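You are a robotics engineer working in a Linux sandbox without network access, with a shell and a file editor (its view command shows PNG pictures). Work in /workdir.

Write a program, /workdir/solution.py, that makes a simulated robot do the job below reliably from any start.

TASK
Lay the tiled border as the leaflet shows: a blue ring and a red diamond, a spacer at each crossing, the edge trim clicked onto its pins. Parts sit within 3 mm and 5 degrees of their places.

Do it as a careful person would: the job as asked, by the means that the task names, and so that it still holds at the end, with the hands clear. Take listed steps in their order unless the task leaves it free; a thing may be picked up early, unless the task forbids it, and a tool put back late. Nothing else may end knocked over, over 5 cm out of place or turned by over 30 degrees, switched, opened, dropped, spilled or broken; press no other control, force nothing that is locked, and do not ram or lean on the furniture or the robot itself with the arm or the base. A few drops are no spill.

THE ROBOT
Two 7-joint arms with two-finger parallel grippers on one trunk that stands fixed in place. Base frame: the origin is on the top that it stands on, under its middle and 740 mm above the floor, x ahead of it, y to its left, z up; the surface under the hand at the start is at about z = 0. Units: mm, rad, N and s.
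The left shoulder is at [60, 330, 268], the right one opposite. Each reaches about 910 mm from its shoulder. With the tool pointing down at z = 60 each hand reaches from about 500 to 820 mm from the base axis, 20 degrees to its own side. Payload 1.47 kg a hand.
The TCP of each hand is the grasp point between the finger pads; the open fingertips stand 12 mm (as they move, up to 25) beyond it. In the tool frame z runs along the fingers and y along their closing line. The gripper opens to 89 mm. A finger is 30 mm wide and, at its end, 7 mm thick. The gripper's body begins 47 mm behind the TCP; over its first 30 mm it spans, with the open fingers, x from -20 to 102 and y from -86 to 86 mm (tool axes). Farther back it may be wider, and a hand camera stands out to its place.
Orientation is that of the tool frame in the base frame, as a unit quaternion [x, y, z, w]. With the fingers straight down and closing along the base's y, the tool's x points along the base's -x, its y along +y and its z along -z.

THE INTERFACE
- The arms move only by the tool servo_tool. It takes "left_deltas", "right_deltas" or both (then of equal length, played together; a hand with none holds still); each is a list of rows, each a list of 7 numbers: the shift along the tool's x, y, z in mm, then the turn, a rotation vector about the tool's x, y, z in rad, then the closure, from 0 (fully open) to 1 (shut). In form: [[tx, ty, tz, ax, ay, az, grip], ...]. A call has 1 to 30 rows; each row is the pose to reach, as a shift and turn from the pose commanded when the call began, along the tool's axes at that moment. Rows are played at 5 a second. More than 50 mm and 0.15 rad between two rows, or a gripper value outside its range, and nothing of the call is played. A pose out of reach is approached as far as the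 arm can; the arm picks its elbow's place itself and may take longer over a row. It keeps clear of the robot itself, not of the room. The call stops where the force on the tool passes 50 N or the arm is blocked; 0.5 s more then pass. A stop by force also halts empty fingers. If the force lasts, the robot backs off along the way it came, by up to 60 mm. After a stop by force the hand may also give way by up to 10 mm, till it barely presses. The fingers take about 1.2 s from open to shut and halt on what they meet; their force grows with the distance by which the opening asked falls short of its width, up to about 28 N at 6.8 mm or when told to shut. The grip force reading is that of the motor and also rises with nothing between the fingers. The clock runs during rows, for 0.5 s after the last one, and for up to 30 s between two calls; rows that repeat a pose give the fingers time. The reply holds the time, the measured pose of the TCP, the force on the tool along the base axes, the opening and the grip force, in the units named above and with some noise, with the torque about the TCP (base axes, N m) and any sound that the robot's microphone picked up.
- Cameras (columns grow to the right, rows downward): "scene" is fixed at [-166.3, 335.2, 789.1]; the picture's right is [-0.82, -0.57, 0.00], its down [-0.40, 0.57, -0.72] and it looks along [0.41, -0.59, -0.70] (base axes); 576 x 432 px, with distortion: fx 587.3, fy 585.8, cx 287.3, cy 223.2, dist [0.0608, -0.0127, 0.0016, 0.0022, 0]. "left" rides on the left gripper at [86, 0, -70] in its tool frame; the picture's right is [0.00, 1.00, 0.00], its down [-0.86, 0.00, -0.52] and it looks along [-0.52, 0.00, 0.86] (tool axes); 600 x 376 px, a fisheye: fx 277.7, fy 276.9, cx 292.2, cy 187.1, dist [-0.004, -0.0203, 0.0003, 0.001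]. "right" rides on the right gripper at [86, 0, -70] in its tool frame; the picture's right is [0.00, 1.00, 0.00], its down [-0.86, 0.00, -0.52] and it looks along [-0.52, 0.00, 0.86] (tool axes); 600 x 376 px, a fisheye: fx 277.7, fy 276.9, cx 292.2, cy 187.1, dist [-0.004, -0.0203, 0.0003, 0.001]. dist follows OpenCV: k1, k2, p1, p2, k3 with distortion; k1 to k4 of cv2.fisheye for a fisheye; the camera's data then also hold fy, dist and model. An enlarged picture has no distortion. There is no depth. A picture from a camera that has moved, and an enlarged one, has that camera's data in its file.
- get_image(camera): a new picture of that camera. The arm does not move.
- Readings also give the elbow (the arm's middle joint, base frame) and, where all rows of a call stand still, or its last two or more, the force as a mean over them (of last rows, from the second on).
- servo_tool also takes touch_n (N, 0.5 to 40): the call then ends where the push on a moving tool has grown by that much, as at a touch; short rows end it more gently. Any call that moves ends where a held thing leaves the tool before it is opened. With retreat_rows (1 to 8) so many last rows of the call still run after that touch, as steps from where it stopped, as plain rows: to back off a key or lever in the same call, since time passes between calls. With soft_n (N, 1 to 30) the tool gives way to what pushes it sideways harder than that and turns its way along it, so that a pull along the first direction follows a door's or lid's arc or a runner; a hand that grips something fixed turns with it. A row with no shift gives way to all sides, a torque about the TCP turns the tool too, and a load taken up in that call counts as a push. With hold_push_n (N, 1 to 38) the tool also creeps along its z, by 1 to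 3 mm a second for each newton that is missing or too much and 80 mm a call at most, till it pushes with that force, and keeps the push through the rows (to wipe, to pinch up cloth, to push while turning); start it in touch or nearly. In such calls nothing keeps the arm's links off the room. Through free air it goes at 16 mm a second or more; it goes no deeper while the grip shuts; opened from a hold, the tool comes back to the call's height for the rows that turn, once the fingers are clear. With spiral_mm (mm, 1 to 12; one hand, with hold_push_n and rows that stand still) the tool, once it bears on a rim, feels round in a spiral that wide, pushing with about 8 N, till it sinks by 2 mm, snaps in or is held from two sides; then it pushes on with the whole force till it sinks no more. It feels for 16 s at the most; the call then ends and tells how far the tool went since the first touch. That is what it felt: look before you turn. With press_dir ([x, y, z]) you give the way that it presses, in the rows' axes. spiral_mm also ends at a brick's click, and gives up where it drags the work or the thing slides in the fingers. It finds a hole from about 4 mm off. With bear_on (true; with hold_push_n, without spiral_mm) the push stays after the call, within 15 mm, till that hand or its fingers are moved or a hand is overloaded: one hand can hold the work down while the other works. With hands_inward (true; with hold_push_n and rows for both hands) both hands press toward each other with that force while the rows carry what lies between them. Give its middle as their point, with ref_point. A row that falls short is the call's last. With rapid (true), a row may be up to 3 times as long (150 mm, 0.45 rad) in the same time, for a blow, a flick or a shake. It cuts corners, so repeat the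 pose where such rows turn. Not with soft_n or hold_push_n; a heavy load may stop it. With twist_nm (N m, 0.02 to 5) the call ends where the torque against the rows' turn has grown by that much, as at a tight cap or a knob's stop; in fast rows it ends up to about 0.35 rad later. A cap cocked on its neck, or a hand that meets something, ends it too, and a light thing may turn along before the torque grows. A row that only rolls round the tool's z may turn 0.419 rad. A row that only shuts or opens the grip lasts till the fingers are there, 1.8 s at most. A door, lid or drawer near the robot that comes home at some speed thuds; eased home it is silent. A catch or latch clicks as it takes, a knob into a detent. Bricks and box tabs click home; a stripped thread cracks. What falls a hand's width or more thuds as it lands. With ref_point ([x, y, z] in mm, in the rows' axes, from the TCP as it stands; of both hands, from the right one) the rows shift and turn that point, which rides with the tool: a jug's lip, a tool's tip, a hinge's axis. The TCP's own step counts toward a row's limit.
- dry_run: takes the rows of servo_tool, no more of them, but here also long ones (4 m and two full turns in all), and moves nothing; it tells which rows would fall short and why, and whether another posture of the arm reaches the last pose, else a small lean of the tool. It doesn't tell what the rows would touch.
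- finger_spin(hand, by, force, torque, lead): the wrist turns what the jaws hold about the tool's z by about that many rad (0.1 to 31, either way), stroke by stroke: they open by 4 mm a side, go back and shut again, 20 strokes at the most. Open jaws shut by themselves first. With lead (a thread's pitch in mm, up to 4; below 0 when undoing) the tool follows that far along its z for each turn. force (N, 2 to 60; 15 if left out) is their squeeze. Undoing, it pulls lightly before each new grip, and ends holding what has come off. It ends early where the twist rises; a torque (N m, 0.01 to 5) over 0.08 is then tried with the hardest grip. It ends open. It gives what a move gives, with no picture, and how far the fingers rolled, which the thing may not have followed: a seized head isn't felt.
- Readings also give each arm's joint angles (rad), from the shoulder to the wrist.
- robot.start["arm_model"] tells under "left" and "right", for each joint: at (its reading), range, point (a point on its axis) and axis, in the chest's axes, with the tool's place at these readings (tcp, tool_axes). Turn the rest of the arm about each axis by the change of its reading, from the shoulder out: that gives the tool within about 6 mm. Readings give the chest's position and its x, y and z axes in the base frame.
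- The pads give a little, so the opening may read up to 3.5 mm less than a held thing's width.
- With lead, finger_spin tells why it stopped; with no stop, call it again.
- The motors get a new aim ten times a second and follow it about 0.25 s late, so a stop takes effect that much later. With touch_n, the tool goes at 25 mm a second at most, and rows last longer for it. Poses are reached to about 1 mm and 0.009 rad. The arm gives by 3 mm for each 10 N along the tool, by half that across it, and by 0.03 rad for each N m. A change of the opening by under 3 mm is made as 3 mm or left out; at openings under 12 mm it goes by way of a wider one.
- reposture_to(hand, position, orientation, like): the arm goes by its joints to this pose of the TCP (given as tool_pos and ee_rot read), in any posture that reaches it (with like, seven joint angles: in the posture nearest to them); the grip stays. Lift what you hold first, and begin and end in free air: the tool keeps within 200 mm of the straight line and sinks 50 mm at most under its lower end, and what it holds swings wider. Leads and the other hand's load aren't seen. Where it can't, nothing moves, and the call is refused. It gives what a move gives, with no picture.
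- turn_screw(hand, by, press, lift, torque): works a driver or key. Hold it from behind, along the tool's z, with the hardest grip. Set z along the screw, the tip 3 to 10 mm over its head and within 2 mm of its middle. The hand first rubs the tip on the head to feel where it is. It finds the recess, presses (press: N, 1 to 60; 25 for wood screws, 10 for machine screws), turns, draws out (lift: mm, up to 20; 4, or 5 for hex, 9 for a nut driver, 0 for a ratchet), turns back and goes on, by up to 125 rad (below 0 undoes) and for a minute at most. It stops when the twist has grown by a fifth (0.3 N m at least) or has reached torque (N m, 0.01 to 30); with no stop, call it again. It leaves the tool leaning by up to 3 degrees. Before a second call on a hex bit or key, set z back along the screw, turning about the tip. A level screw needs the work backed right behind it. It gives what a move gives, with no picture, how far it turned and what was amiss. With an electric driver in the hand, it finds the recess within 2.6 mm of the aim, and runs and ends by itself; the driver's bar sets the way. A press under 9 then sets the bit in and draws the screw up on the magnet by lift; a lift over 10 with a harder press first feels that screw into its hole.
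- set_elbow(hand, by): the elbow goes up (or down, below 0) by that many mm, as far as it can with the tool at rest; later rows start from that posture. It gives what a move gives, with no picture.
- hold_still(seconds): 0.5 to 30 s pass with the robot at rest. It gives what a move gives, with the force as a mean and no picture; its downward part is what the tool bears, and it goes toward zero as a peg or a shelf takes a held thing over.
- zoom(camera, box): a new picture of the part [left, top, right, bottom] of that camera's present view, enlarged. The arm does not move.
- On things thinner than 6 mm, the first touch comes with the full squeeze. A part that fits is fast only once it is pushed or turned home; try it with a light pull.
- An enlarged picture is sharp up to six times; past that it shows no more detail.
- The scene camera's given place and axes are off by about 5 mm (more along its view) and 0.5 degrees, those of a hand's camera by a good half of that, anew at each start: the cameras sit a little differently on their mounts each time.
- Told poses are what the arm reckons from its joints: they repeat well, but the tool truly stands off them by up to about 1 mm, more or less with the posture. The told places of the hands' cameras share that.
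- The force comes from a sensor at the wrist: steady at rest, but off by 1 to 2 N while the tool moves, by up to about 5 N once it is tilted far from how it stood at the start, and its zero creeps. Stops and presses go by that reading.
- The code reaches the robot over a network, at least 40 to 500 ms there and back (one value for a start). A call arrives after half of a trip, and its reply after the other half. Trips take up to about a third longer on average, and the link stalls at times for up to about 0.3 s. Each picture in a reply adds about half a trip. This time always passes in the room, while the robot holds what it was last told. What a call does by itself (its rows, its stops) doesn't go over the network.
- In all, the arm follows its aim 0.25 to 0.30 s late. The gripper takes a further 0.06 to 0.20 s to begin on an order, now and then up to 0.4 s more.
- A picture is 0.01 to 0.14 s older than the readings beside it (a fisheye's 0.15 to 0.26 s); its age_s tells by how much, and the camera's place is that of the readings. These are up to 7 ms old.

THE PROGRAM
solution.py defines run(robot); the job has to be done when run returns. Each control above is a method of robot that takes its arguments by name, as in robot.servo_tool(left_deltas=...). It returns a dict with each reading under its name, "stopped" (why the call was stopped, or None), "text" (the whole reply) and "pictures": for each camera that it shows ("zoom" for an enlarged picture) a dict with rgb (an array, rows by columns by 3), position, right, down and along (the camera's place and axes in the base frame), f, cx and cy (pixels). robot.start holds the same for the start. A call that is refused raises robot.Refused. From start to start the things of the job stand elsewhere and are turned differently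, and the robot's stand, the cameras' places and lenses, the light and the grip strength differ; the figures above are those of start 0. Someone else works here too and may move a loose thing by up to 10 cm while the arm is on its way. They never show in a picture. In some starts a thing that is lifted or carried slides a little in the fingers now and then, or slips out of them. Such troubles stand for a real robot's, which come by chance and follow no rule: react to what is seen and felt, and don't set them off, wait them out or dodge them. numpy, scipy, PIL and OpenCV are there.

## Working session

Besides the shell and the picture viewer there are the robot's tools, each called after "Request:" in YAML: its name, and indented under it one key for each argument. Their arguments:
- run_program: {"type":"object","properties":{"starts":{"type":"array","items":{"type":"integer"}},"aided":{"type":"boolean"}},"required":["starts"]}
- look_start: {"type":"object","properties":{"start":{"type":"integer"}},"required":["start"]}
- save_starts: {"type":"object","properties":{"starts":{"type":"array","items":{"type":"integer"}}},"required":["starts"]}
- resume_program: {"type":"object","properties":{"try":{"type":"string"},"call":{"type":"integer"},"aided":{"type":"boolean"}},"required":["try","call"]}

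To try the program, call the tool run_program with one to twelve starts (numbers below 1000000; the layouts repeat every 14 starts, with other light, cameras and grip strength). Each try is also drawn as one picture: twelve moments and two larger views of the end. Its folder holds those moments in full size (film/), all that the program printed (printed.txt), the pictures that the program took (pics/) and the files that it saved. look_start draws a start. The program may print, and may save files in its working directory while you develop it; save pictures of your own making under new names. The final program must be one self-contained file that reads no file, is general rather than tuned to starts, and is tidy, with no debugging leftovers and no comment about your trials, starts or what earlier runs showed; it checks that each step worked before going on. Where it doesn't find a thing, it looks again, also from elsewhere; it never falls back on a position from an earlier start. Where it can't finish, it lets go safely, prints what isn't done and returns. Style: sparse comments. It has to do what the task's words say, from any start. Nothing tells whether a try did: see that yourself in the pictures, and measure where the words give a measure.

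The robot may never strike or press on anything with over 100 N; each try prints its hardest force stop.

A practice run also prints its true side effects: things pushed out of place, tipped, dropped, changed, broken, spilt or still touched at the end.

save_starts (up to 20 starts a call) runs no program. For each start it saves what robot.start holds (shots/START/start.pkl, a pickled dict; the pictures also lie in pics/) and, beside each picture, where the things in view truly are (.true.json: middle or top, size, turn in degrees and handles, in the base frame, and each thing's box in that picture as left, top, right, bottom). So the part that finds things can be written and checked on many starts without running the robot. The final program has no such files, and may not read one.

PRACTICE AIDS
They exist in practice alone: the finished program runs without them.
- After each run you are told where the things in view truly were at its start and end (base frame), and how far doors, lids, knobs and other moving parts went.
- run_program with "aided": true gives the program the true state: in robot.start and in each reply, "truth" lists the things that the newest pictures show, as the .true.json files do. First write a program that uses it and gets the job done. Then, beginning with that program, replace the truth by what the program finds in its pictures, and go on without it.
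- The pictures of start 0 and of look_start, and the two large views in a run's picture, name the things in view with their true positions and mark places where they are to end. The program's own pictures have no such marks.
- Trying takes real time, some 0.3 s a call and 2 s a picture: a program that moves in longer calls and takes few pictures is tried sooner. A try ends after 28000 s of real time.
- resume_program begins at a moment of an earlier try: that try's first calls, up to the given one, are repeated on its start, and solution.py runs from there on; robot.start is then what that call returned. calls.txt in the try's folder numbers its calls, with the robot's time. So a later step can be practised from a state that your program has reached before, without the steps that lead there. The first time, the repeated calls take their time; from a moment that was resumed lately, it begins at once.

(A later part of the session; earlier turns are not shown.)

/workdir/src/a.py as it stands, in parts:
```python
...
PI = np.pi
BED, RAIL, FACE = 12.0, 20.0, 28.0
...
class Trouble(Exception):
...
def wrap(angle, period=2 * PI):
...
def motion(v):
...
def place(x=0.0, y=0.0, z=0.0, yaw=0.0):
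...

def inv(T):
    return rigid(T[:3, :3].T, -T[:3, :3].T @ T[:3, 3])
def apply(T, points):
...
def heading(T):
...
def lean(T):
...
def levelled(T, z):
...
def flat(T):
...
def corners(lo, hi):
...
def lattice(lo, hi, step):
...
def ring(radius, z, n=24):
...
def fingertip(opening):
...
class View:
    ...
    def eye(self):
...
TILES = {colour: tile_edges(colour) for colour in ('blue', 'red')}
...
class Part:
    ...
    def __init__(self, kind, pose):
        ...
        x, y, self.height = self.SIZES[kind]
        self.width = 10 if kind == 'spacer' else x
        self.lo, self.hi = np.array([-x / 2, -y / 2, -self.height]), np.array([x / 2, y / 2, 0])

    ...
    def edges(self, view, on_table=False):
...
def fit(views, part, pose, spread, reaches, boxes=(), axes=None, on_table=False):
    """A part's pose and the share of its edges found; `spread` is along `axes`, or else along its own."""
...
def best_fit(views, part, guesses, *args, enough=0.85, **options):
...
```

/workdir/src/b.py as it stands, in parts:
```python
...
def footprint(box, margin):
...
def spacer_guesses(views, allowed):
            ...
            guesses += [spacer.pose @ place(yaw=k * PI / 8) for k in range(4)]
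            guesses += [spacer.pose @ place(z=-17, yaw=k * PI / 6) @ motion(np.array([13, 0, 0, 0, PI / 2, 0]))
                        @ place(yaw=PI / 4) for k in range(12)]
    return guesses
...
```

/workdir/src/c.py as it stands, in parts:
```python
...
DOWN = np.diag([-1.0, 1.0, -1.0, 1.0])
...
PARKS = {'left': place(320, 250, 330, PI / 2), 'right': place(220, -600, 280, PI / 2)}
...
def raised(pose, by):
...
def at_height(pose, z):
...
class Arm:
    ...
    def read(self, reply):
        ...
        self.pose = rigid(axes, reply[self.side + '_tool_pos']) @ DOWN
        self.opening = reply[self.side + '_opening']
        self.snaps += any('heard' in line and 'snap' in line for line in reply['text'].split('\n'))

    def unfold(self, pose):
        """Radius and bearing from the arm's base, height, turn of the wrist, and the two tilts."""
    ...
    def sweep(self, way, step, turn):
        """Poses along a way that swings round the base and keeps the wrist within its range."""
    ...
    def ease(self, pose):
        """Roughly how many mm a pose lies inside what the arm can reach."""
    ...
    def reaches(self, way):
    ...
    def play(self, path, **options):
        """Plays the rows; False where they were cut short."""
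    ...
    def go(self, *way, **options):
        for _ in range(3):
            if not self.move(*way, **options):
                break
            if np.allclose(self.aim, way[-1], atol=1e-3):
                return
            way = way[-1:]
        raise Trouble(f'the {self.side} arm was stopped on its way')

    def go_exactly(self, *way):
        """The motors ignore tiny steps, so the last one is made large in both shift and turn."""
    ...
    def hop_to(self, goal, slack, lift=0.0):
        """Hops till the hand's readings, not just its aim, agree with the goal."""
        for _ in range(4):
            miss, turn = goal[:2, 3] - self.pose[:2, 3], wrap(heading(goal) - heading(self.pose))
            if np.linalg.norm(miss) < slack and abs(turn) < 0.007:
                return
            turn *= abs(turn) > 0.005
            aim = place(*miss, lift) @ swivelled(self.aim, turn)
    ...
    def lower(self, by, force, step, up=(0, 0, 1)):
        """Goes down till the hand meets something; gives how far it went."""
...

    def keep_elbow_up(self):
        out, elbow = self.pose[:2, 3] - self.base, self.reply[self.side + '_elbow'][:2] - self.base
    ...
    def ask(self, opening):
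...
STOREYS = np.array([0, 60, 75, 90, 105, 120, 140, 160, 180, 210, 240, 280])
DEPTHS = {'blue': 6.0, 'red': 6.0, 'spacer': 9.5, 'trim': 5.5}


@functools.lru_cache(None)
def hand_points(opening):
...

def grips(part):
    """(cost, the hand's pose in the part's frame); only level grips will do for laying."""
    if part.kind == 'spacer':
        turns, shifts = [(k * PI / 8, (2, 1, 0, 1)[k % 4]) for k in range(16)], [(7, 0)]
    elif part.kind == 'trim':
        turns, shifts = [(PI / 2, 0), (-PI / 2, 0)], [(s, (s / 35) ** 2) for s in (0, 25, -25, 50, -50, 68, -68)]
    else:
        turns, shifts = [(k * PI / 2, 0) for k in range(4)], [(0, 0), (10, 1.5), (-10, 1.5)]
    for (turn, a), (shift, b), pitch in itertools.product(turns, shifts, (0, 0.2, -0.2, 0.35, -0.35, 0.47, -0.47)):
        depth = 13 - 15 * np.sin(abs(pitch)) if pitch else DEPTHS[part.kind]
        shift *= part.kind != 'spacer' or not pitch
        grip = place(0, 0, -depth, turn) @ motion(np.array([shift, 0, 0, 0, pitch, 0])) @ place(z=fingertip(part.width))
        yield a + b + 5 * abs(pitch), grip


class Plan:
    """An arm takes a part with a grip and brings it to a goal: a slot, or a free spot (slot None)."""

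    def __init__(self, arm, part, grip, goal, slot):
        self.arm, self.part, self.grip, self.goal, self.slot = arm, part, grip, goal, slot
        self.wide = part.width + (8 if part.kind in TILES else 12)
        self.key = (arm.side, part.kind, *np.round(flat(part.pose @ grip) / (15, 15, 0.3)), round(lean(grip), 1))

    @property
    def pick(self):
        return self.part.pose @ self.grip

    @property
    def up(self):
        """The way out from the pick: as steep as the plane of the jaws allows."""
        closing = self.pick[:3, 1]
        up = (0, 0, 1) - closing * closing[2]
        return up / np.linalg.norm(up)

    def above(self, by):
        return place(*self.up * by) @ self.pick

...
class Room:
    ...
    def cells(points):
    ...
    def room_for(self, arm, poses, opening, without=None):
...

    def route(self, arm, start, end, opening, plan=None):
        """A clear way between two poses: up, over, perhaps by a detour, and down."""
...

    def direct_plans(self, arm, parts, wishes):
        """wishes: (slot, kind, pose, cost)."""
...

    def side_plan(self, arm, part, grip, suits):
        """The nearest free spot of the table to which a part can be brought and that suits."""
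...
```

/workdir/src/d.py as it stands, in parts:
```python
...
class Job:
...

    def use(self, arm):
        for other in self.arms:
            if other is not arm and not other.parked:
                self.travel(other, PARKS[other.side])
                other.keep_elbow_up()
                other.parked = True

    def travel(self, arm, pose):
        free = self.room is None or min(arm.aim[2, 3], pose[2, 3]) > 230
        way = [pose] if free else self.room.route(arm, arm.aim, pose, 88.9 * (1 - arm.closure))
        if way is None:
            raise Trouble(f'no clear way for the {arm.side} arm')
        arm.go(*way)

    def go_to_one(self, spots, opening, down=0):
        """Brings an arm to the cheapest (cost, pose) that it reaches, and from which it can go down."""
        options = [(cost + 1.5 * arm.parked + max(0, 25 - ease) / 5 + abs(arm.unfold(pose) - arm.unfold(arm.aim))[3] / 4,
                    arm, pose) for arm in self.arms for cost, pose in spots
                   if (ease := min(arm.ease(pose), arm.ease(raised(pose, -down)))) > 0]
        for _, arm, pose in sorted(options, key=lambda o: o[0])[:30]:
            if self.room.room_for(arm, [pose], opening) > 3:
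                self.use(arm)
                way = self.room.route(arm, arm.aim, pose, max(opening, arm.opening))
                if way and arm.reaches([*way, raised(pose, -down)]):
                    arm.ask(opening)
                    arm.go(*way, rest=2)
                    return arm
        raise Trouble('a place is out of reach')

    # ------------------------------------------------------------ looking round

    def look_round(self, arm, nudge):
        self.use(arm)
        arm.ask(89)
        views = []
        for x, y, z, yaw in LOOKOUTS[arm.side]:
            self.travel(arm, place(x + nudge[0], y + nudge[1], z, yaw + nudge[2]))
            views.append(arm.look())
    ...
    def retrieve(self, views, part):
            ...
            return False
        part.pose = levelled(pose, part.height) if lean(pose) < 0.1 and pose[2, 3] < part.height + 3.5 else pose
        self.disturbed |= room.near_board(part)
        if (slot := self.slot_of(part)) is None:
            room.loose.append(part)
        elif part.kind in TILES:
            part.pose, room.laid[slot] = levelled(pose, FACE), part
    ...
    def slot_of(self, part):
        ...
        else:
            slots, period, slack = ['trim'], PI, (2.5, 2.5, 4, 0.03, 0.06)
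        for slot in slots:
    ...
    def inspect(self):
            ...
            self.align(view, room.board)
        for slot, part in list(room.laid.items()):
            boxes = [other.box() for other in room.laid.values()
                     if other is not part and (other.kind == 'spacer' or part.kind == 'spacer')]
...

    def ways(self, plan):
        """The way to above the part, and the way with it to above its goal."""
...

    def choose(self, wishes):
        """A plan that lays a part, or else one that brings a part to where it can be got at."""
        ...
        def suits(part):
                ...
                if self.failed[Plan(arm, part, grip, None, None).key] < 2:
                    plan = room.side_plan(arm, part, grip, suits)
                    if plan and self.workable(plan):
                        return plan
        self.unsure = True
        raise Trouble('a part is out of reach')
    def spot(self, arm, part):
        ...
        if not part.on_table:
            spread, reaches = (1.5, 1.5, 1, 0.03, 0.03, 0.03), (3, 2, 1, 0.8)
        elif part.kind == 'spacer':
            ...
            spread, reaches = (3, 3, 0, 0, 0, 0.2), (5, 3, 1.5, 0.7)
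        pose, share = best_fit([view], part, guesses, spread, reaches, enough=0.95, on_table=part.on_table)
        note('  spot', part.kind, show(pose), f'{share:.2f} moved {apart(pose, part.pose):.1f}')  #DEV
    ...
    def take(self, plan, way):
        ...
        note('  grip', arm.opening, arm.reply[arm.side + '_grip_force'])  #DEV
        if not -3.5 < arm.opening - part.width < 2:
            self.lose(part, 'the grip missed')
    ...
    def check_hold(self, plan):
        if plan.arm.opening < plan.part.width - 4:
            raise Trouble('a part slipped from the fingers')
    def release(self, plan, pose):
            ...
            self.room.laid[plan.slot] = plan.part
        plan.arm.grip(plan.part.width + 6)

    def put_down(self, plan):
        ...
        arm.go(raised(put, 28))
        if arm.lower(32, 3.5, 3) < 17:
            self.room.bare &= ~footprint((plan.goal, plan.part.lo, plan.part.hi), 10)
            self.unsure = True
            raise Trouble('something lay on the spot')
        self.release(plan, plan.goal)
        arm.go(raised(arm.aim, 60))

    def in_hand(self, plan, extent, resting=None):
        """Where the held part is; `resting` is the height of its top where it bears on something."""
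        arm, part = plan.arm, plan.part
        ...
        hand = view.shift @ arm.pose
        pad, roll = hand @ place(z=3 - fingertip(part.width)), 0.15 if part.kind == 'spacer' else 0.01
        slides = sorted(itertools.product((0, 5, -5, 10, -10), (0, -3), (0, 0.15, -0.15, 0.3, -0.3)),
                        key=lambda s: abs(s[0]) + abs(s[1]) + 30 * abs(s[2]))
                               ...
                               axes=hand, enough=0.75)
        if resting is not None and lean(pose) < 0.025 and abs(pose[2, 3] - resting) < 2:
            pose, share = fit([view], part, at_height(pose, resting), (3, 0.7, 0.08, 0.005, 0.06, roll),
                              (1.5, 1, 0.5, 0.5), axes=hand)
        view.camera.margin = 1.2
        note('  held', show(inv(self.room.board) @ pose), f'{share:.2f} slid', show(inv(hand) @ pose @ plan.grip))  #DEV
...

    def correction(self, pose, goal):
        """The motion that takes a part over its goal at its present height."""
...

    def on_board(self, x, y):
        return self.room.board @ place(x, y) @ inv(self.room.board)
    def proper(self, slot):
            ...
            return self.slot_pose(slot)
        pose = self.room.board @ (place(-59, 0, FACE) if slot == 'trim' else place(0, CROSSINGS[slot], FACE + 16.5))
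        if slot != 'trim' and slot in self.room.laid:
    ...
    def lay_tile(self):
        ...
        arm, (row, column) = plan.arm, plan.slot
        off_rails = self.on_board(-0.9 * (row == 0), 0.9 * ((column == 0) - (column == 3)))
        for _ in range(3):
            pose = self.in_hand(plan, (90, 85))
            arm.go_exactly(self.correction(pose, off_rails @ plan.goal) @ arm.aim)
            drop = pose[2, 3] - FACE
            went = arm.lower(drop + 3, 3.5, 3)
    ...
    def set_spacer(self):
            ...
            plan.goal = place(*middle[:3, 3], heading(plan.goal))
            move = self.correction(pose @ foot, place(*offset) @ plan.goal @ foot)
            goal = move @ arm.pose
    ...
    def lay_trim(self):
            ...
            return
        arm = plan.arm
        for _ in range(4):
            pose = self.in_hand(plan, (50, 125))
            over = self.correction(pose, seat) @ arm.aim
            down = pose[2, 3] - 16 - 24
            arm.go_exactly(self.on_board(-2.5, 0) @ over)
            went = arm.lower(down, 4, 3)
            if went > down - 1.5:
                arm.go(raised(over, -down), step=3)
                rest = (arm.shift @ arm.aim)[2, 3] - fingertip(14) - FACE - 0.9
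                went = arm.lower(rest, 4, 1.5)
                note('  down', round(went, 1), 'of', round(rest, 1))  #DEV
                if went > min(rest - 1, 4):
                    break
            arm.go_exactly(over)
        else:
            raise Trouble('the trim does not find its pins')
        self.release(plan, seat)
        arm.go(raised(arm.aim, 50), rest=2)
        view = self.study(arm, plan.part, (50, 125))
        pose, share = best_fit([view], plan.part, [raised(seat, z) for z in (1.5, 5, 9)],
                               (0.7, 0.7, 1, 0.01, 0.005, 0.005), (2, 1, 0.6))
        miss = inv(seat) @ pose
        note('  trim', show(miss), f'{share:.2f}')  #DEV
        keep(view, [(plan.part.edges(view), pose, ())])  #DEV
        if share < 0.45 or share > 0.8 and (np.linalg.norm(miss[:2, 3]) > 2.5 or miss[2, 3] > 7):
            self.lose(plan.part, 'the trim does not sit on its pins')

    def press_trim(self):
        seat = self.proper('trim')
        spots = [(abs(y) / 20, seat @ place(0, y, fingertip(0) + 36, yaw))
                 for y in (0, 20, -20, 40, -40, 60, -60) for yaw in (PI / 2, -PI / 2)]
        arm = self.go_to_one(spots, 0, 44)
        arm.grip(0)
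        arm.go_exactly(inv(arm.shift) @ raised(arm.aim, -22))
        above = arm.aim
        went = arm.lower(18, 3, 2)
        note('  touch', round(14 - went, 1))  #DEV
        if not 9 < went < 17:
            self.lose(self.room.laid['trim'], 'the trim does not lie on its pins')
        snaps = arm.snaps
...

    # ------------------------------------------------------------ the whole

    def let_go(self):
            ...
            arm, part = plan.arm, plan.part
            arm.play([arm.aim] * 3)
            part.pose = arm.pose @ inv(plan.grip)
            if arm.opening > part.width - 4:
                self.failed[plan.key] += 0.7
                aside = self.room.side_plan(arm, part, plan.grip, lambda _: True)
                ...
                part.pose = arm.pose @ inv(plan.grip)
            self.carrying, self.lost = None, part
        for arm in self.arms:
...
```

```bash
cd /workdir && cp -r src src_v2 && python3 - <<'E'
def sub(s,old,new,n=1):
    assert s.count(old)==n,(old,s.count(old))
    return s.replace(old,new)
a=open('src/a.py').read()
a=sub(a,'''        self.width = 10 if kind == 'spacer' else x
''','')
a=sub(a,'''    @property
    def on_table(self):''','''    @property
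    def toppled(self):
        return self.kind == 'spacer' and lean(self.pose) > 0.7

    @property
    def width(self):
        """What the jaws close on: of a spacer its stem, or its disc when it lies on its side."""
        return 18 if self.toppled else 10 if self.kind == 'spacer' else self.SIZES[self.kind][0]

    @property
    def on_table(self):''')
a=sub(a,'''def inv(T):''','''def pitched(angle):
    return motion(np.array([0, 0, 0, 0, angle, 0], float))


def inv(T):''')
open('src/a.py','w').write(a)

b=open('src/b.py').read()
b=sub(b,'''            guesses += [spacer.pose @ place(z=-17, yaw=k * PI / 6) @ motion(np.array([13, 0, 0, 0, PI / 2, 0]))
                        @ place(yaw=PI / 4) for k in range(12)]''','''            guesses += [spacer.pose @ place(z=-20.5, yaw=k * PI / 6) @ place(13) @ pitched(1.85) @ place(yaw=PI / 4)
                        for k in range(12)]''')
open('src/b.py','w').write(b)

c=open('src/c.py').read()
c=sub(c,'''        self.opening = reply[self.side + '_opening']
''','''        self.opening, self.force = reply[self.side + '_opening'], np.array(reply[self.side + '_ft_force'])
        self.joints = reply[self.side + '_joint angles']
''')
c=sub(c,'''        for _ in range(3):
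            if not self.move(*way, **options):
                break
            if np.allclose(self.aim, way[-1], atol=1e-3):
                return
            way = way[-1:]
        raise Trouble(f'the {self.side} arm was stopped on its way')
''','''        done = self.move(*way, **options)
        if done and not np.allclose(self.aim, way[-1], atol=1e-3) and np.linalg.norm(self.force) < 4:
            done = self.move(way[-1])
        if not done:
            raise Trouble(f'the {self.side} arm was stopped on its way')
''')
c=sub(c,'''        """Hops till the hand's readings, not just its aim, agree with the goal."""
        for _ in range(4):
            miss, turn = goal[:2, 3] - self.pose[:2, 3], wrap(heading(goal) - heading(self.pose))
            if np.linalg.norm(miss) < slack and abs(turn) < 0.007:
                return
''','''        """Hops till the hand's readings, not just its aim, agree with the goal, or something is in the way."""
        force = self.force
        for _ in range(4):
            miss, turn = goal[:2, 3] - self.pose[:2, 3], wrap(heading(goal) - heading(self.pose))
            if np.linalg.norm(miss) < slack and abs(turn) < 0.007 or np.linalg.norm((self.force - force)[:2]) > 2:
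                return
''')
c=sub(c,'''    def keep_elbow_up(self):''','''    def wiggle(self, depth, radius):
        """Circles twice while it pushes down."""
        low = raised(self.aim, -depth)
        self.play([place(*point) @ low for point in ring(radius, 0, 6)] * 2 + [low] * 2)

    @property
    def twisted(self):
        return abs(self.joints[2]) > 1.2

    def untwist(self):
        """The shoulder winds up over many moves, till its limits keep the elbow from rising."""
        _, bearing, _, turn, _, _ = self.unfold(self.aim)
        sign, tool = 1 if self.side == 'right' else -1, self.aim @ DOWN
        like = [sign * bearing, -0.6, 0, self.joints[3], 0, 1.35, sign * (PI - turn)]
        was = self.joints  #DEV
        with contextlib.suppress(self.robot.Refused):
            self.read(self.robot.reposture_to(hand=self.side, position=tool[:3, 3].tolist(), like=list(map(float, like)),
                                              orientation=Rotation.from_matrix(tool[:3, :3]).as_quat().tolist()))
        note('  untwist', self.side, was, self.joints, show(self.pose), brief(self.reply))  #DEV
        self.aim = self.pose

    def keep_elbow_up(self):''')
old=c[c.index('def grips(part):'):c.index('class Plan:')]
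c=sub(c,old,'''def grips(part):
    """(cost, the hand's pose in the part's frame, whether the part can be laid or stood up with it)."""
    if part.toppled:
        disc, yaw = apply(part.pose, DISC), np.arctan2(*-part.pose[1::-1, 2])
        for turn, pitch in itertools.product((0, PI), (-0.35, -0.45, -0.25, 0, 0.3)):
            depth = 3.3 if pitch else 7.5
            shift = max(15 - (7.8 - depth * np.cos(pitch)) / np.sin(abs(pitch)), -2) * -np.sign(pitch) if pitch else 0
            hand = place(*disc, yaw + turn) @ pitched(pitch) @ place(shift, 0, fingertip(part.width) - depth)
            if turn == 0 or pitch >= 0:
                yield 8 * (pitch >= 0) + 5 * abs(pitch + 0.35), inv(part.pose) @ hand, pitch < 0
        return
    if part.kind == 'spacer':
        turns, shifts = [(k * PI / 8, (2, 1, 0, 1)[k % 4]) for k in range(16)], [(7, 0)]
    elif part.kind == 'trim':
        turns, shifts = [(PI / 2, 0), (-PI / 2, 0)], [(s, (s / 35) ** 2) for s in (0, 25, -25, 50, -50, 68, -68)]
    else:
        turns, shifts = [(k * PI / 2, 0) for k in range(4)], [(0, 0), (10, 1.5), (-10, 1.5)]
    for (turn, a), (shift, b), pitch in itertools.product(turns, shifts, (0, 0.2, -0.2, 0.35, -0.35, 0.47, -0.47)):
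        depth = 13 - 15 * np.sin(abs(pitch)) if pitch else DEPTHS[part.kind]
        shift *= part.kind != 'spacer' or not pitch
        grip = place(0, 0, -depth, turn) @ place(shift) @ pitched(pitch) @ place(z=fingertip(part.width))
        yield a + b + 5 * abs(pitch), grip, pitch == 0


def resting(part, grip):
    """The pose, at the origin, in which a part is let go. A hand that took a toppled spacer with its
    camera low leans far over the other way, so that the spacer lands on its cross."""
    if not part.toppled:
        return place(z=part.height, yaw=heading(part.pose))
    pick = part.pose @ grip
    hand = place(yaw=heading(pick)) @ pitched(1.15 if pick[2, 0] > 0.1 else -np.arcsin(pick[2, 0]))
    x, y, _ = apply(hand @ inv(grip), DISC)
    return place(-x, -y, 0.8 - apply(hand, hand_points(part.width))[:, 2].min()) @ hand @ inv(grip)


''')
c=sub(c,"DEPTHS = {'blue': 6.0, 'red': 6.0, 'spacer': 9.5, 'trim': 5.5}\n","DEPTHS = {'blue': 6.0, 'red': 6.0, 'spacer': 9.5, 'trim': 5.5}\nDISC = (0, 0, -15.8)\n")
c=sub(c,'''        self.wide = part.width + (8 if part.kind in TILES else 12)
''','''        self.width, self.wide = part.width, part.width + (8 if part.kind in TILES else 12)
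''')
old=c[c.index('    def route(self'):c.index('    def direct_plans')]
c=sub(c,old,'''    def routes(self, arm, start, end, opening, plan=None):
        """Clear ways between two poses: up, over, perhaps by a detour, and down."""
        part, found = plan and plan.part, []
        floor = min(max(start[2, 3], end[2, 3] + (3 if plan else 0)), 160)
        detours = [(0, 0), (-90, 0), (0, -90), (50, 0), (0, 50), (50, 50), (-170, 0), (0, -170), (-90, -90)]
        for (out, back), rise in itertools.product(detours, (0, -160, 18, 45, 90)):
            a, b = (at_height(pose, max(pose[2, 3], floor + rise)) for pose in (start, end))
            way = [a] + [place(out) @ a] * bool(out) + [place(back) @ b] * bool(back) + [b]
            path = [a] + arm.sweep(way, 20, 0.2)
            if any(len(way) == len(other) and np.allclose(way, other) for other in found):
                continue
            if min(map(arm.ease, path)) < min(0, arm.ease(start), arm.ease(end)) - 1:
                continue
            if self.room_for(arm, path, opening, part) < min(4, self.room_for(arm, [a, b], opening, part) - 1):
                continue
            if plan is None or self.room_under(part, [pose @ inv(plan.grip) for pose in path]) > 4:
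                found.append(way)
                yield [pose for pose in way if not np.allclose(pose, start) and not np.allclose(pose, end)] + [end]

    def holds(self, arm, part, fit_only):
        """(cost, grip) for the ways in which an arm can get at a part."""
        found = []
        for cost, grip, fits in grips(part):
            pick = part.pose @ grip
            if fit_only and not fits or (ease := arm.ease(pick)) < 0:
                continue
            room = self.room_for(arm, [pick], Plan(arm, part, grip, None, None).wide, part)
            if room > 0.5:
                found.append((cost + max(0, 6 - room) + max(0, 25 - ease) / 8, grip))
        return sorted(found, key=lambda f: f[0])

''')
old=c[c.index('    def side_plan('):]
c=sub(c,old,'''    def side_plans(self, arm, part, grip, suits):
        """Plans that bring a part to a free spot of the table that suits, the nearest first."""
        here, rest, found = flat(part.pose) * (1, 1, 0), resting(part, grip), []
        spots = [np.array([x, y, turn]) for x, y in lattice((150, -560), (450, 60), 30)
                 for turn in (0, 0.4, -0.4, 0.9, -0.9, 1.57, -1.57, 2.3, -2.3, PI)]
        under = lattice(part.lo - (12, 12, 0), (*part.hi[:2] + 12, part.lo[2]), 9)
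        for spot in sorted(spots, key=lambda s: np.hypot(*(s - here)[:2]) + 40 * abs(s[2])):
            goal = place(*spot[:2], 0, spot[2]) @ rest
            upright = place(*spot[:2], part.height, heading(goal))
            if any(np.linalg.norm((spot - other) * (1, 1, 60)) < 50 for other in found + [here] * part.on_table):
                continue
            if part.kind == 'trim' and abs(wrap(heading(goal), PI)) > 1.2 or arm.ease(goal @ grip) < 10:
                continue
            if not self.bare[self.cells(apply(upright, under))].all() or self.room_under(part, [upright]) < 16:
                continue
            if self.room_for(arm, [goal @ grip], part.width + 8, part) < 6:
                continue
            was, part.pose = part.pose, goal if lean(goal) > 0.7 else upright
            good = suits(part)
            part.pose = was
            if good:
                found.append(spot)
                yield Plan(arm, part, grip, goal, None)
''')
open('src/c.py','w').write(c)

d=open('src/d.py').read()
old=d[d.index('    def use(self'):d.index('    # ------------------------------------------------------------ looking round')]
d=sub(d,old,'''    def use(self, arm):
        """Parks the other arm, and first sets either right whose shoulder has wound up."""
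        for other in sorted(self.arms, key=lambda other: other.parked):
            if not other.parked and (other is not arm or other.twisted):
                self.travel(other, PARKS[other.side])
                if other.twisted:
                    other.untwist()
                other.keep_elbow_up()
                other.parked = True

    def way_to(self, arm, pose, opening, then=(), tries=3):
        """A clear way that the arm can follow, and from whose end it can go on."""
        ways = self.room.routes(arm, arm.aim, pose, opening)
        return next((way for way in itertools.islice(ways, tries) if arm.reaches([*way, *then])), None)

    def travel(self, arm, pose):
        free = self.room is None or min(arm.aim[2, 3], pose[2, 3]) > 230
        way = [pose] if free else self.way_to(arm, pose, 88.9 * (1 - arm.closure), tries=20)
        if way is None:
            raise Trouble(f'no clear way for the {arm.side} arm')
        arm.go(*way)

    def go_to_one(self, spots, opening, down=0):
        """Brings an arm to the cheapest (cost, pose) that it reaches, and from which it can go down."""
        options = [(cost + 1.5 * arm.parked + max(0, 25 - ease) / 5 + abs(arm.unfold(pose) - arm.unfold(arm.aim))[3] / 4,
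                    arm, pose) for arm in self.arms for cost, pose in spots
                   if (ease := min(arm.ease(pose), arm.ease(raised(pose, -down)))) > 0]
        for _, arm, pose in sorted(options, key=lambda o: o[0])[:30]:
            if self.room.room_for(arm, [pose], opening) > 3:
                self.use(arm)
                if way := self.way_to(arm, pose, max(opening, arm.opening), [raised(pose, -down)], 2):
                    arm.ask(opening)
                    arm.go(*way, rest=2)
                    return arm
        raise Trouble('a place is out of reach')

''')
d=sub(d,'''        part.pose = levelled(pose, part.height) if lean(pose) < 0.1 and pose[2, 3] < part.height + 3.5 else pose
''','''        part.pose = levelled(pose, part.height) if lean(pose) < 0.1 and pose[2, 3] < part.height + 3.5 else pose
        for ground in (0, BED, FACE) if part.toppled else ():
            if abs(sunk := ground + 8.6 - apply(pose, DISC)[2]) < 2.5:
                part.pose = raised(pose, sunk)
''')
old=d[d.index('    def ways(self, plan)'):d.index('    def choose(self')]
d=sub(d,old,'''    def way_with(self, plan, start, before=(), tries=3):
        """A way with the part from `start` to above its goal; `before` leads the arm to `start`."""
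        arm = plan.arm
        lowest = apply(start @ inv(plan.grip), corners(plan.part.lo, plan.part.hi))[:, 2].min()
        lifted = raised(start, max(12, FACE + 7 - lowest))
        for way in itertools.islice(self.room.routes(arm, lifted, plan.hover, plan.width, plan), tries):
            if arm.reaches([*before, start, lifted, *way, plan.goal @ plan.grip]):
                return [lifted] + way
        return None

    def workable(self, plan):
        self.use(plan.arm)
        there = self.way_to(plan.arm, plan.above(70), plan.wide, [plan.pick], 2)
        return there and self.way_with(plan, plan.pick, there)

''')
d=sub(d,'''                    plan = room.side_plan(arm, part, grip, suits)
                    if plan and self.workable(plan):
                        return plan
''','''                    for plan in itertools.islice(room.side_plans(arm, part, grip, suits), 4 if strays else 2):
                        if self.workable(plan):
                            return plan
''')
d=sub(d,"spread, reaches = (1.5, 1.5, 1, 0.03, 0.03, 0.03), (3, 2, 1, 0.8)","spread, reaches = (1.5, 1.5, 0 if part.toppled else 1, 0.03, 0.03, 0.03), (3, 2, 1, 0.8)")
d=sub(d,"pose, share = best_fit([view], part, guesses, spread, reaches, enough=0.95, on_table=part.on_table)",
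 "pose, share = best_fit([view], part, guesses, spread, reaches, axes=np.eye(4), enough=0.95,\n                               on_table=part.on_table)")
d=sub(d,"if not -3.5 < arm.opening - part.width < 2:","if not -3.5 < arm.opening - plan.width < 2:")
d=sub(d,"if plan.arm.opening < plan.part.width - 4:","if plan.arm.opening < plan.width - 4:")
d=sub(d,'''        plan.arm.grip(plan.part.width + 6)
''','''        plan.arm.grip(plan.wide if plan.slot is None else plan.width + 6)
''')
d=sub(d,'''        if arm.lower(32, 3.5, 3) < 17:
            self.room.bare &= ~footprint((plan.goal, plan.part.lo, plan.part.hi), 10)
            self.unsure = True
            raise Trouble('something lay on the spot')
        self.release(plan, plan.goal)
        arm.go(raised(arm.aim, 60))
''','''        went = arm.lower(32, 3.5, 3)
        self.check_hold(plan)
        if went < 17:
            self.room.bare &= ~footprint((plan.goal, plan.part.lo, plan.part.hi), 10)
            self.unsure = True
            raise Trouble('something lay on the spot')
        self.release(plan, plan.goal)
        arm.go(raised(arm.aim, 60))
        if not plan.part.on_table:
            self.lost = self.room.loose.pop()
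''')
old=d[d.index("        slides = sorted(itertools.product((0, 5"):d.index("        if resting is not None and lean")]
d=sub(d,old,'''        slides = sorted(itertools.product((0, 5, -5, 10, -10), (0, -1.5, -3.5), (0, 0.1, -0.1, 0.25, -0.25)),
                        key=lambda s: abs(s[0]) + abs(s[1]) + 30 * abs(s[2]))
        guesses = [pad @ place(x, 0, z) @ pitched(pitch) @ inv(pad) @ hand @ inv(plan.grip) for x, z, pitch in slides]
        view.camera.margin = 1.0 if part.kind == 'spacer' else -3.5
        pose, share = best_fit([view], part, guesses[:12], spread, (3, 2, 1, 0.5, 0.5), axes=hand, enough=0.9)
        if share < 0.75:
            pose, share = best_fit([view], part, guesses, spread, (3, 2, 1, 0.5, 0.5), axes=hand)
''')
d=sub(d,'''        pad, roll = hand @ place(z=3 - fingertip(part.width)), 0.15 if part.kind == 'spacer' else 0.01
''','''        pad = hand @ place(z=3 - fingertip(plan.width))
        spread = np.array([3, 0.7, 0.6, 0.005, 0.06, 0.15 if part.kind == 'spacer' else 0.01])
''')
d=sub(d,'''        if resting is not None and lean(pose) < 0.025 and abs(pose[2, 3] - resting) < 2:
            pose, share = fit([view], part, at_height(pose, resting), (3, 0.7, 0.08, 0.005, 0.06, roll),
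                              (1.5, 1, 0.5, 0.5), axes=hand)
''','''        if top is not None and lean(pose) < 0.04 and abs(pose[2, 3] - top) < 3:
            ray = pose[:3, 3] - view.eye
            pose = place(*ray * (top - pose[2, 3]) / ray[2]) @ pose
            pose, share = fit([view], part, pose, spread * (1, 1, 0.12, 1, 1, 1), (1.5, 1, 0.5, 0.5), axes=hand)
''')
d=sub(d,'''    def in_hand(self, plan, extent, resting=None):
        """Where the held part is; `resting` is the height of its top where it bears on something."""''','''    def in_hand(self, plan, extent, top=None):
        """Where the held part is; `top` is the height of its top where it bears on something."""''')
old=d[d.index('    def correction(self'):d.index('    def on_board(')]
d=sub(d,old,'''    def correction(self, arm, pose, goal):
        """The motion that takes a held part over its goal at its present height, and upright if it can."""
        goal = at_height(goal, pose[2, 3])
        if lean(pose) < 0.025 or not arm.reaches([goal @ inv(pose) @ arm.aim]):
            pose = levelled(pose, pose[2, 3])
        return goal @ inv(pose)

''')
d=sub(d,'''        off_rails = self.on_board(-0.9 * (row == 0), 0.9 * ((column == 0) - (column == 3)))
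        for _ in range(3):
            pose = self.in_hand(plan, (90, 85))
            arm.go_exactly(self.correction(pose, off_rails @ plan.goal) @ arm.aim)
''','''        inward = (column == 0) - (column == 3)
        for gap in (2.2, 3.5, 5):
            off_rails = self.on_board(-gap * (row == 0), inward * (1.6 if (row, column + inward) in self.room.laid else gap))
            pose = self.in_hand(plan, (90, 85))
            arm.go_exactly(self.correction(arm, pose, off_rails @ plan.goal) @ arm.aim)
''')
d=sub(d,"move = self.correction(pose @ foot,","move = self.correction(arm, pose @ foot,")
d=sub(d,"place(-59, 0, FACE)","place(-59.5, 0, FACE)")
old=d[d.index("        arm = plan.arm\n        for _ in range(4):\n            pose = self.in_hand(plan, (50, 125))"):d.index('    # ------------------------------------------------------------ the whole')]
d=sub(d,old,'''        arm = plan.arm
        for _ in range(4):
            pose = self.in_hand(plan, (50, 125))
            move, down = self.correction(arm, pose, seat), pose[2, 3] - 16 - 24.5
            over, goal = move @ arm.aim, move @ arm.pose
            arm.go_exactly(self.on_board(-2, 0) @ over)
            if arm.lower(down, 4, 3) > down - 1.5 and self.onto_pins(arm, raised(over, -down), goal):
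                break
            arm.go_exactly(over)
        else:
            raise Trouble('the trim does not find its pins')
        self.release(plan, seat)
        arm.go(raised(arm.aim, 50))

    def onto_pins(self, arm, start, goal):
        """Lowers the held trim till the inner finger is just above the tiles."""
        arm.go(start, step=3)
        arm.hop_to(goal, 0.3)
        left = lambda: (arm.shift @ arm.pose)[2, 3] - fingertip(14) - FACE - 0.7
        arm.lower(left(), 4, 1.5)
        note('  down, left', round(left(), 1), show(arm.pose), arm.force)  #DEV
        for radius in (1.2, 1.8):
            if left() > 0.8 or arm.force[2] > 1:
                arm.wiggle(min(left() + 0.3, 2.5), radius)
                note('  wiggle, left', round(left(), 1), show(arm.pose), arm.force)  #DEV
        return left() < 1.2

    def press_trim(self):
        seat, trim = self.proper('trim'), self.room.laid['trim']
        spots = [(abs(y) / 20, seat @ place(0, y, fingertip(0) + 46, yaw))
                 for y in (0, 20, -20, 40, -40, 60, -60) for yaw in (PI / 2, -PI / 2)]
        arm = self.go_to_one(spots, 0, 54)
        view, snaps = self.study(arm, trim, (50, 125)), arm.snaps
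        guesses = [raised(seat, z) @ motion(np.array([0, 0, 0, tilt, 0, 0])) for z, tilt in ((1.5, 0), (4, .04), (4, -.04), (8, 0))]
        pose, share = best_fit([view], trim, guesses, (0.7, 0.7, 1, 0.01, 0.005, 0.005), (2, 1, 0.6))
        note('  trim', show(inv(seat) @ pose), f'{share:.2f}')  #DEV
        keep(view, [(trim.edges(view), pose, ())])  #DEV
        if share < 0.5:
            self.lose(trim, 'the trim does not lie on its pins')
        above = inv(arm.shift) @ raised(arm.aim, -32)
        for radius in (1.3, 1.8, 2.4, None):
            arm.go_exactly(above)
            top = 14 - arm.lower(18, 3, 2)
            note('  touch', round(top, 1))  #DEV
            if not -3 < top < 11.5:
                self.lose(trim, 'the trim does not lie on its pins')
            if top < 2.6 or radius is None:
                break
            arm.wiggle(2, radius)
        for force in (18, 28, 38, None):
            if force:
                arm.play([arm.aim] * 8, hold_push_n=force, soft_n=3)
            else:
                arm.play([raised(arm.aim, -z) for z in (1.3, 2.6, 2.6, 2.6)])
            note('  press', force, show(arm.pose), arm.force, brief(arm.reply))  #DEV
            if arm.snaps > snaps:
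                break
        arm.play([arm.aim] * 8, hold_push_n=2, soft_n=2)
        note('  eased', show(arm.pose), arm.force)  #DEV
        arm.move(raised(arm.aim, 30), step=10)
        arm.go(raised(above, 55))
        self.clicked = any(arm.snaps for arm in self.arms)
        if not self.clicked:
            self.failed['press'] += 1
            if self.failed['press'] % 2 == 0:
                trim.pose = pose
                self.room.loose.append(self.room.laid.pop('trim'))
            raise Trouble('the trim does not click')

''')
old=d[d.index("            if arm.opening > part.width - 4:\n                self.failed"):d.index("            self.carrying, self.lost = None, part")]
d=sub(d,old,'''            if arm.opening > plan.width - 4:
                self.failed[plan.key] += 0.7
                for aside in itertools.islice(self.room.side_plans(arm, part, plan.grip, lambda _: True), 4):
                    if way := self.way_with(aside, arm.aim):
                        if arm.move(way[0], step=12) and arm.move(*way[1:]):
                            arm.move(raised(aside.goal @ aside.grip, 30))
                        break
                if arm.opening > plan.width - 4:
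                    arm.lower(70, 3.5, 3)
                part.pose = arm.pose @ inv(plan.grip)
            elif arm.reply['stopped'] is None:
                pass
''')
d=sub(d,'''            elif arm.reply['stopped'] is None:
                pass
''','''            else:
                back = origin - part.pose[:2, 3]
                part.pose = place(*back * min(1, 60 / (np.linalg.norm(back) + 1))) @ part.pose
''')
d=sub(d,'''            arm.play([arm.aim] * 3)
            part.pose = arm.pose @ inv(plan.grip)
''','''            arm.play([arm.aim] * 3)
            origin, part.pose = part.pose[:2, 3], arm.pose @ inv(plan.grip)
''')
d=sub(d,"slots, period, slack = ['trim'], PI, (2.5, 2.5, 4, 0.03, 0.06)","slots, period, slack = ['trim'], PI, (2.5, 2.5, 9, 0.03, 0.1)")
d=sub(d,'''        for slot, part in list(room.laid.items()):
            boxes''','''        for slot, part in [item for item in room.laid.items() if item[0] != 'trim' or self.clicked]:
            boxes''')
open('src/d.py','w').write(d)
E
grep -n "\.route(\|side_plan(\|part.width" src/d.py; ./build.sh; cat src/x.py
```

```text
1766 solution.py
def experiment(job):
    right, left = job.arms
    left.go(raised(left.aim, 60))
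    rng = np.random.default_rng(1)
    def trial(arm, base):
        for name in 'ABCDE':
            errs = []
            for k in range(7):
                t = place(*rng.uniform(-1, 1, 2)) @ base @ place(yaw=rng.uniform(-.006, .006))
                w = lambda a: t @ place(yaw=a)
                way = {'A': [raised(t, 3), t, t], 'B': [raised(t, 2.5) @ place(yaw=.022), t, t, t],
                       'C': [raised(t, 2.5), t, w(.012), t, t], 'D': [raised(t, 2.5), w(-.012), w(.012), w(-.012), t, t],
                       'E': [raised(t, 2.5), t, w(.022), t, t]}[name]
                arm.play([raised(arm.aim, 2.5)] + way)
                e = arm.pose[:3, 3] - t[:3, 3]
                errs.append([*e, np.degrees(wrap(heading(arm.pose) - heading(t)))])
            note(arm.side, name, 'mean', np.mean(errs, 0), 'std', np.std(errs, 0))
    trial(left, left.aim)
    job.use(right)
    job.travel(right, place(330, -250, 120, PI / 2))
    trial(right, right.aim)
```

```bash
cd /workdir; ls; wc -l src/*.py solution.py; cat build.sh; ls runs | tail -20
```

```text
__pycache__
build.sh
pics
runs
shots
solution.py
src
src_v1
src_v2
start0
tmp
   392 src/a.py
   237 src/b.py
   383 src/c.py
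   720 src/d.py
     1 src/state.py
    21 src/x.py
    21 src/y.py
    34 src/z.py
  1766 solution.py
  3575 total
#!/bin/bash
cd /workdir
if [ "$1" = final ]; then cat src/[abcd].py | grep -v '#DEV' > solution.py
elif [ "$1" = exp ]; then cat src/[abcd].py src/z.py src/state.py src/y.py src/x.py > solution.py
else cat src/[abcd].py src/z.py > solution.py; fi
python3 -m py_compile solution.py && wc -l solution.py
008_start27
010_start0
011_start0
012_start0
013_start0
014_start0
015_start0
016_start29
016_start30
016_start31
016_start32
017_start33
017_start34
017_start35
017_start36
017_start37
017_start38
017_start39
017_start40
017_start41
```

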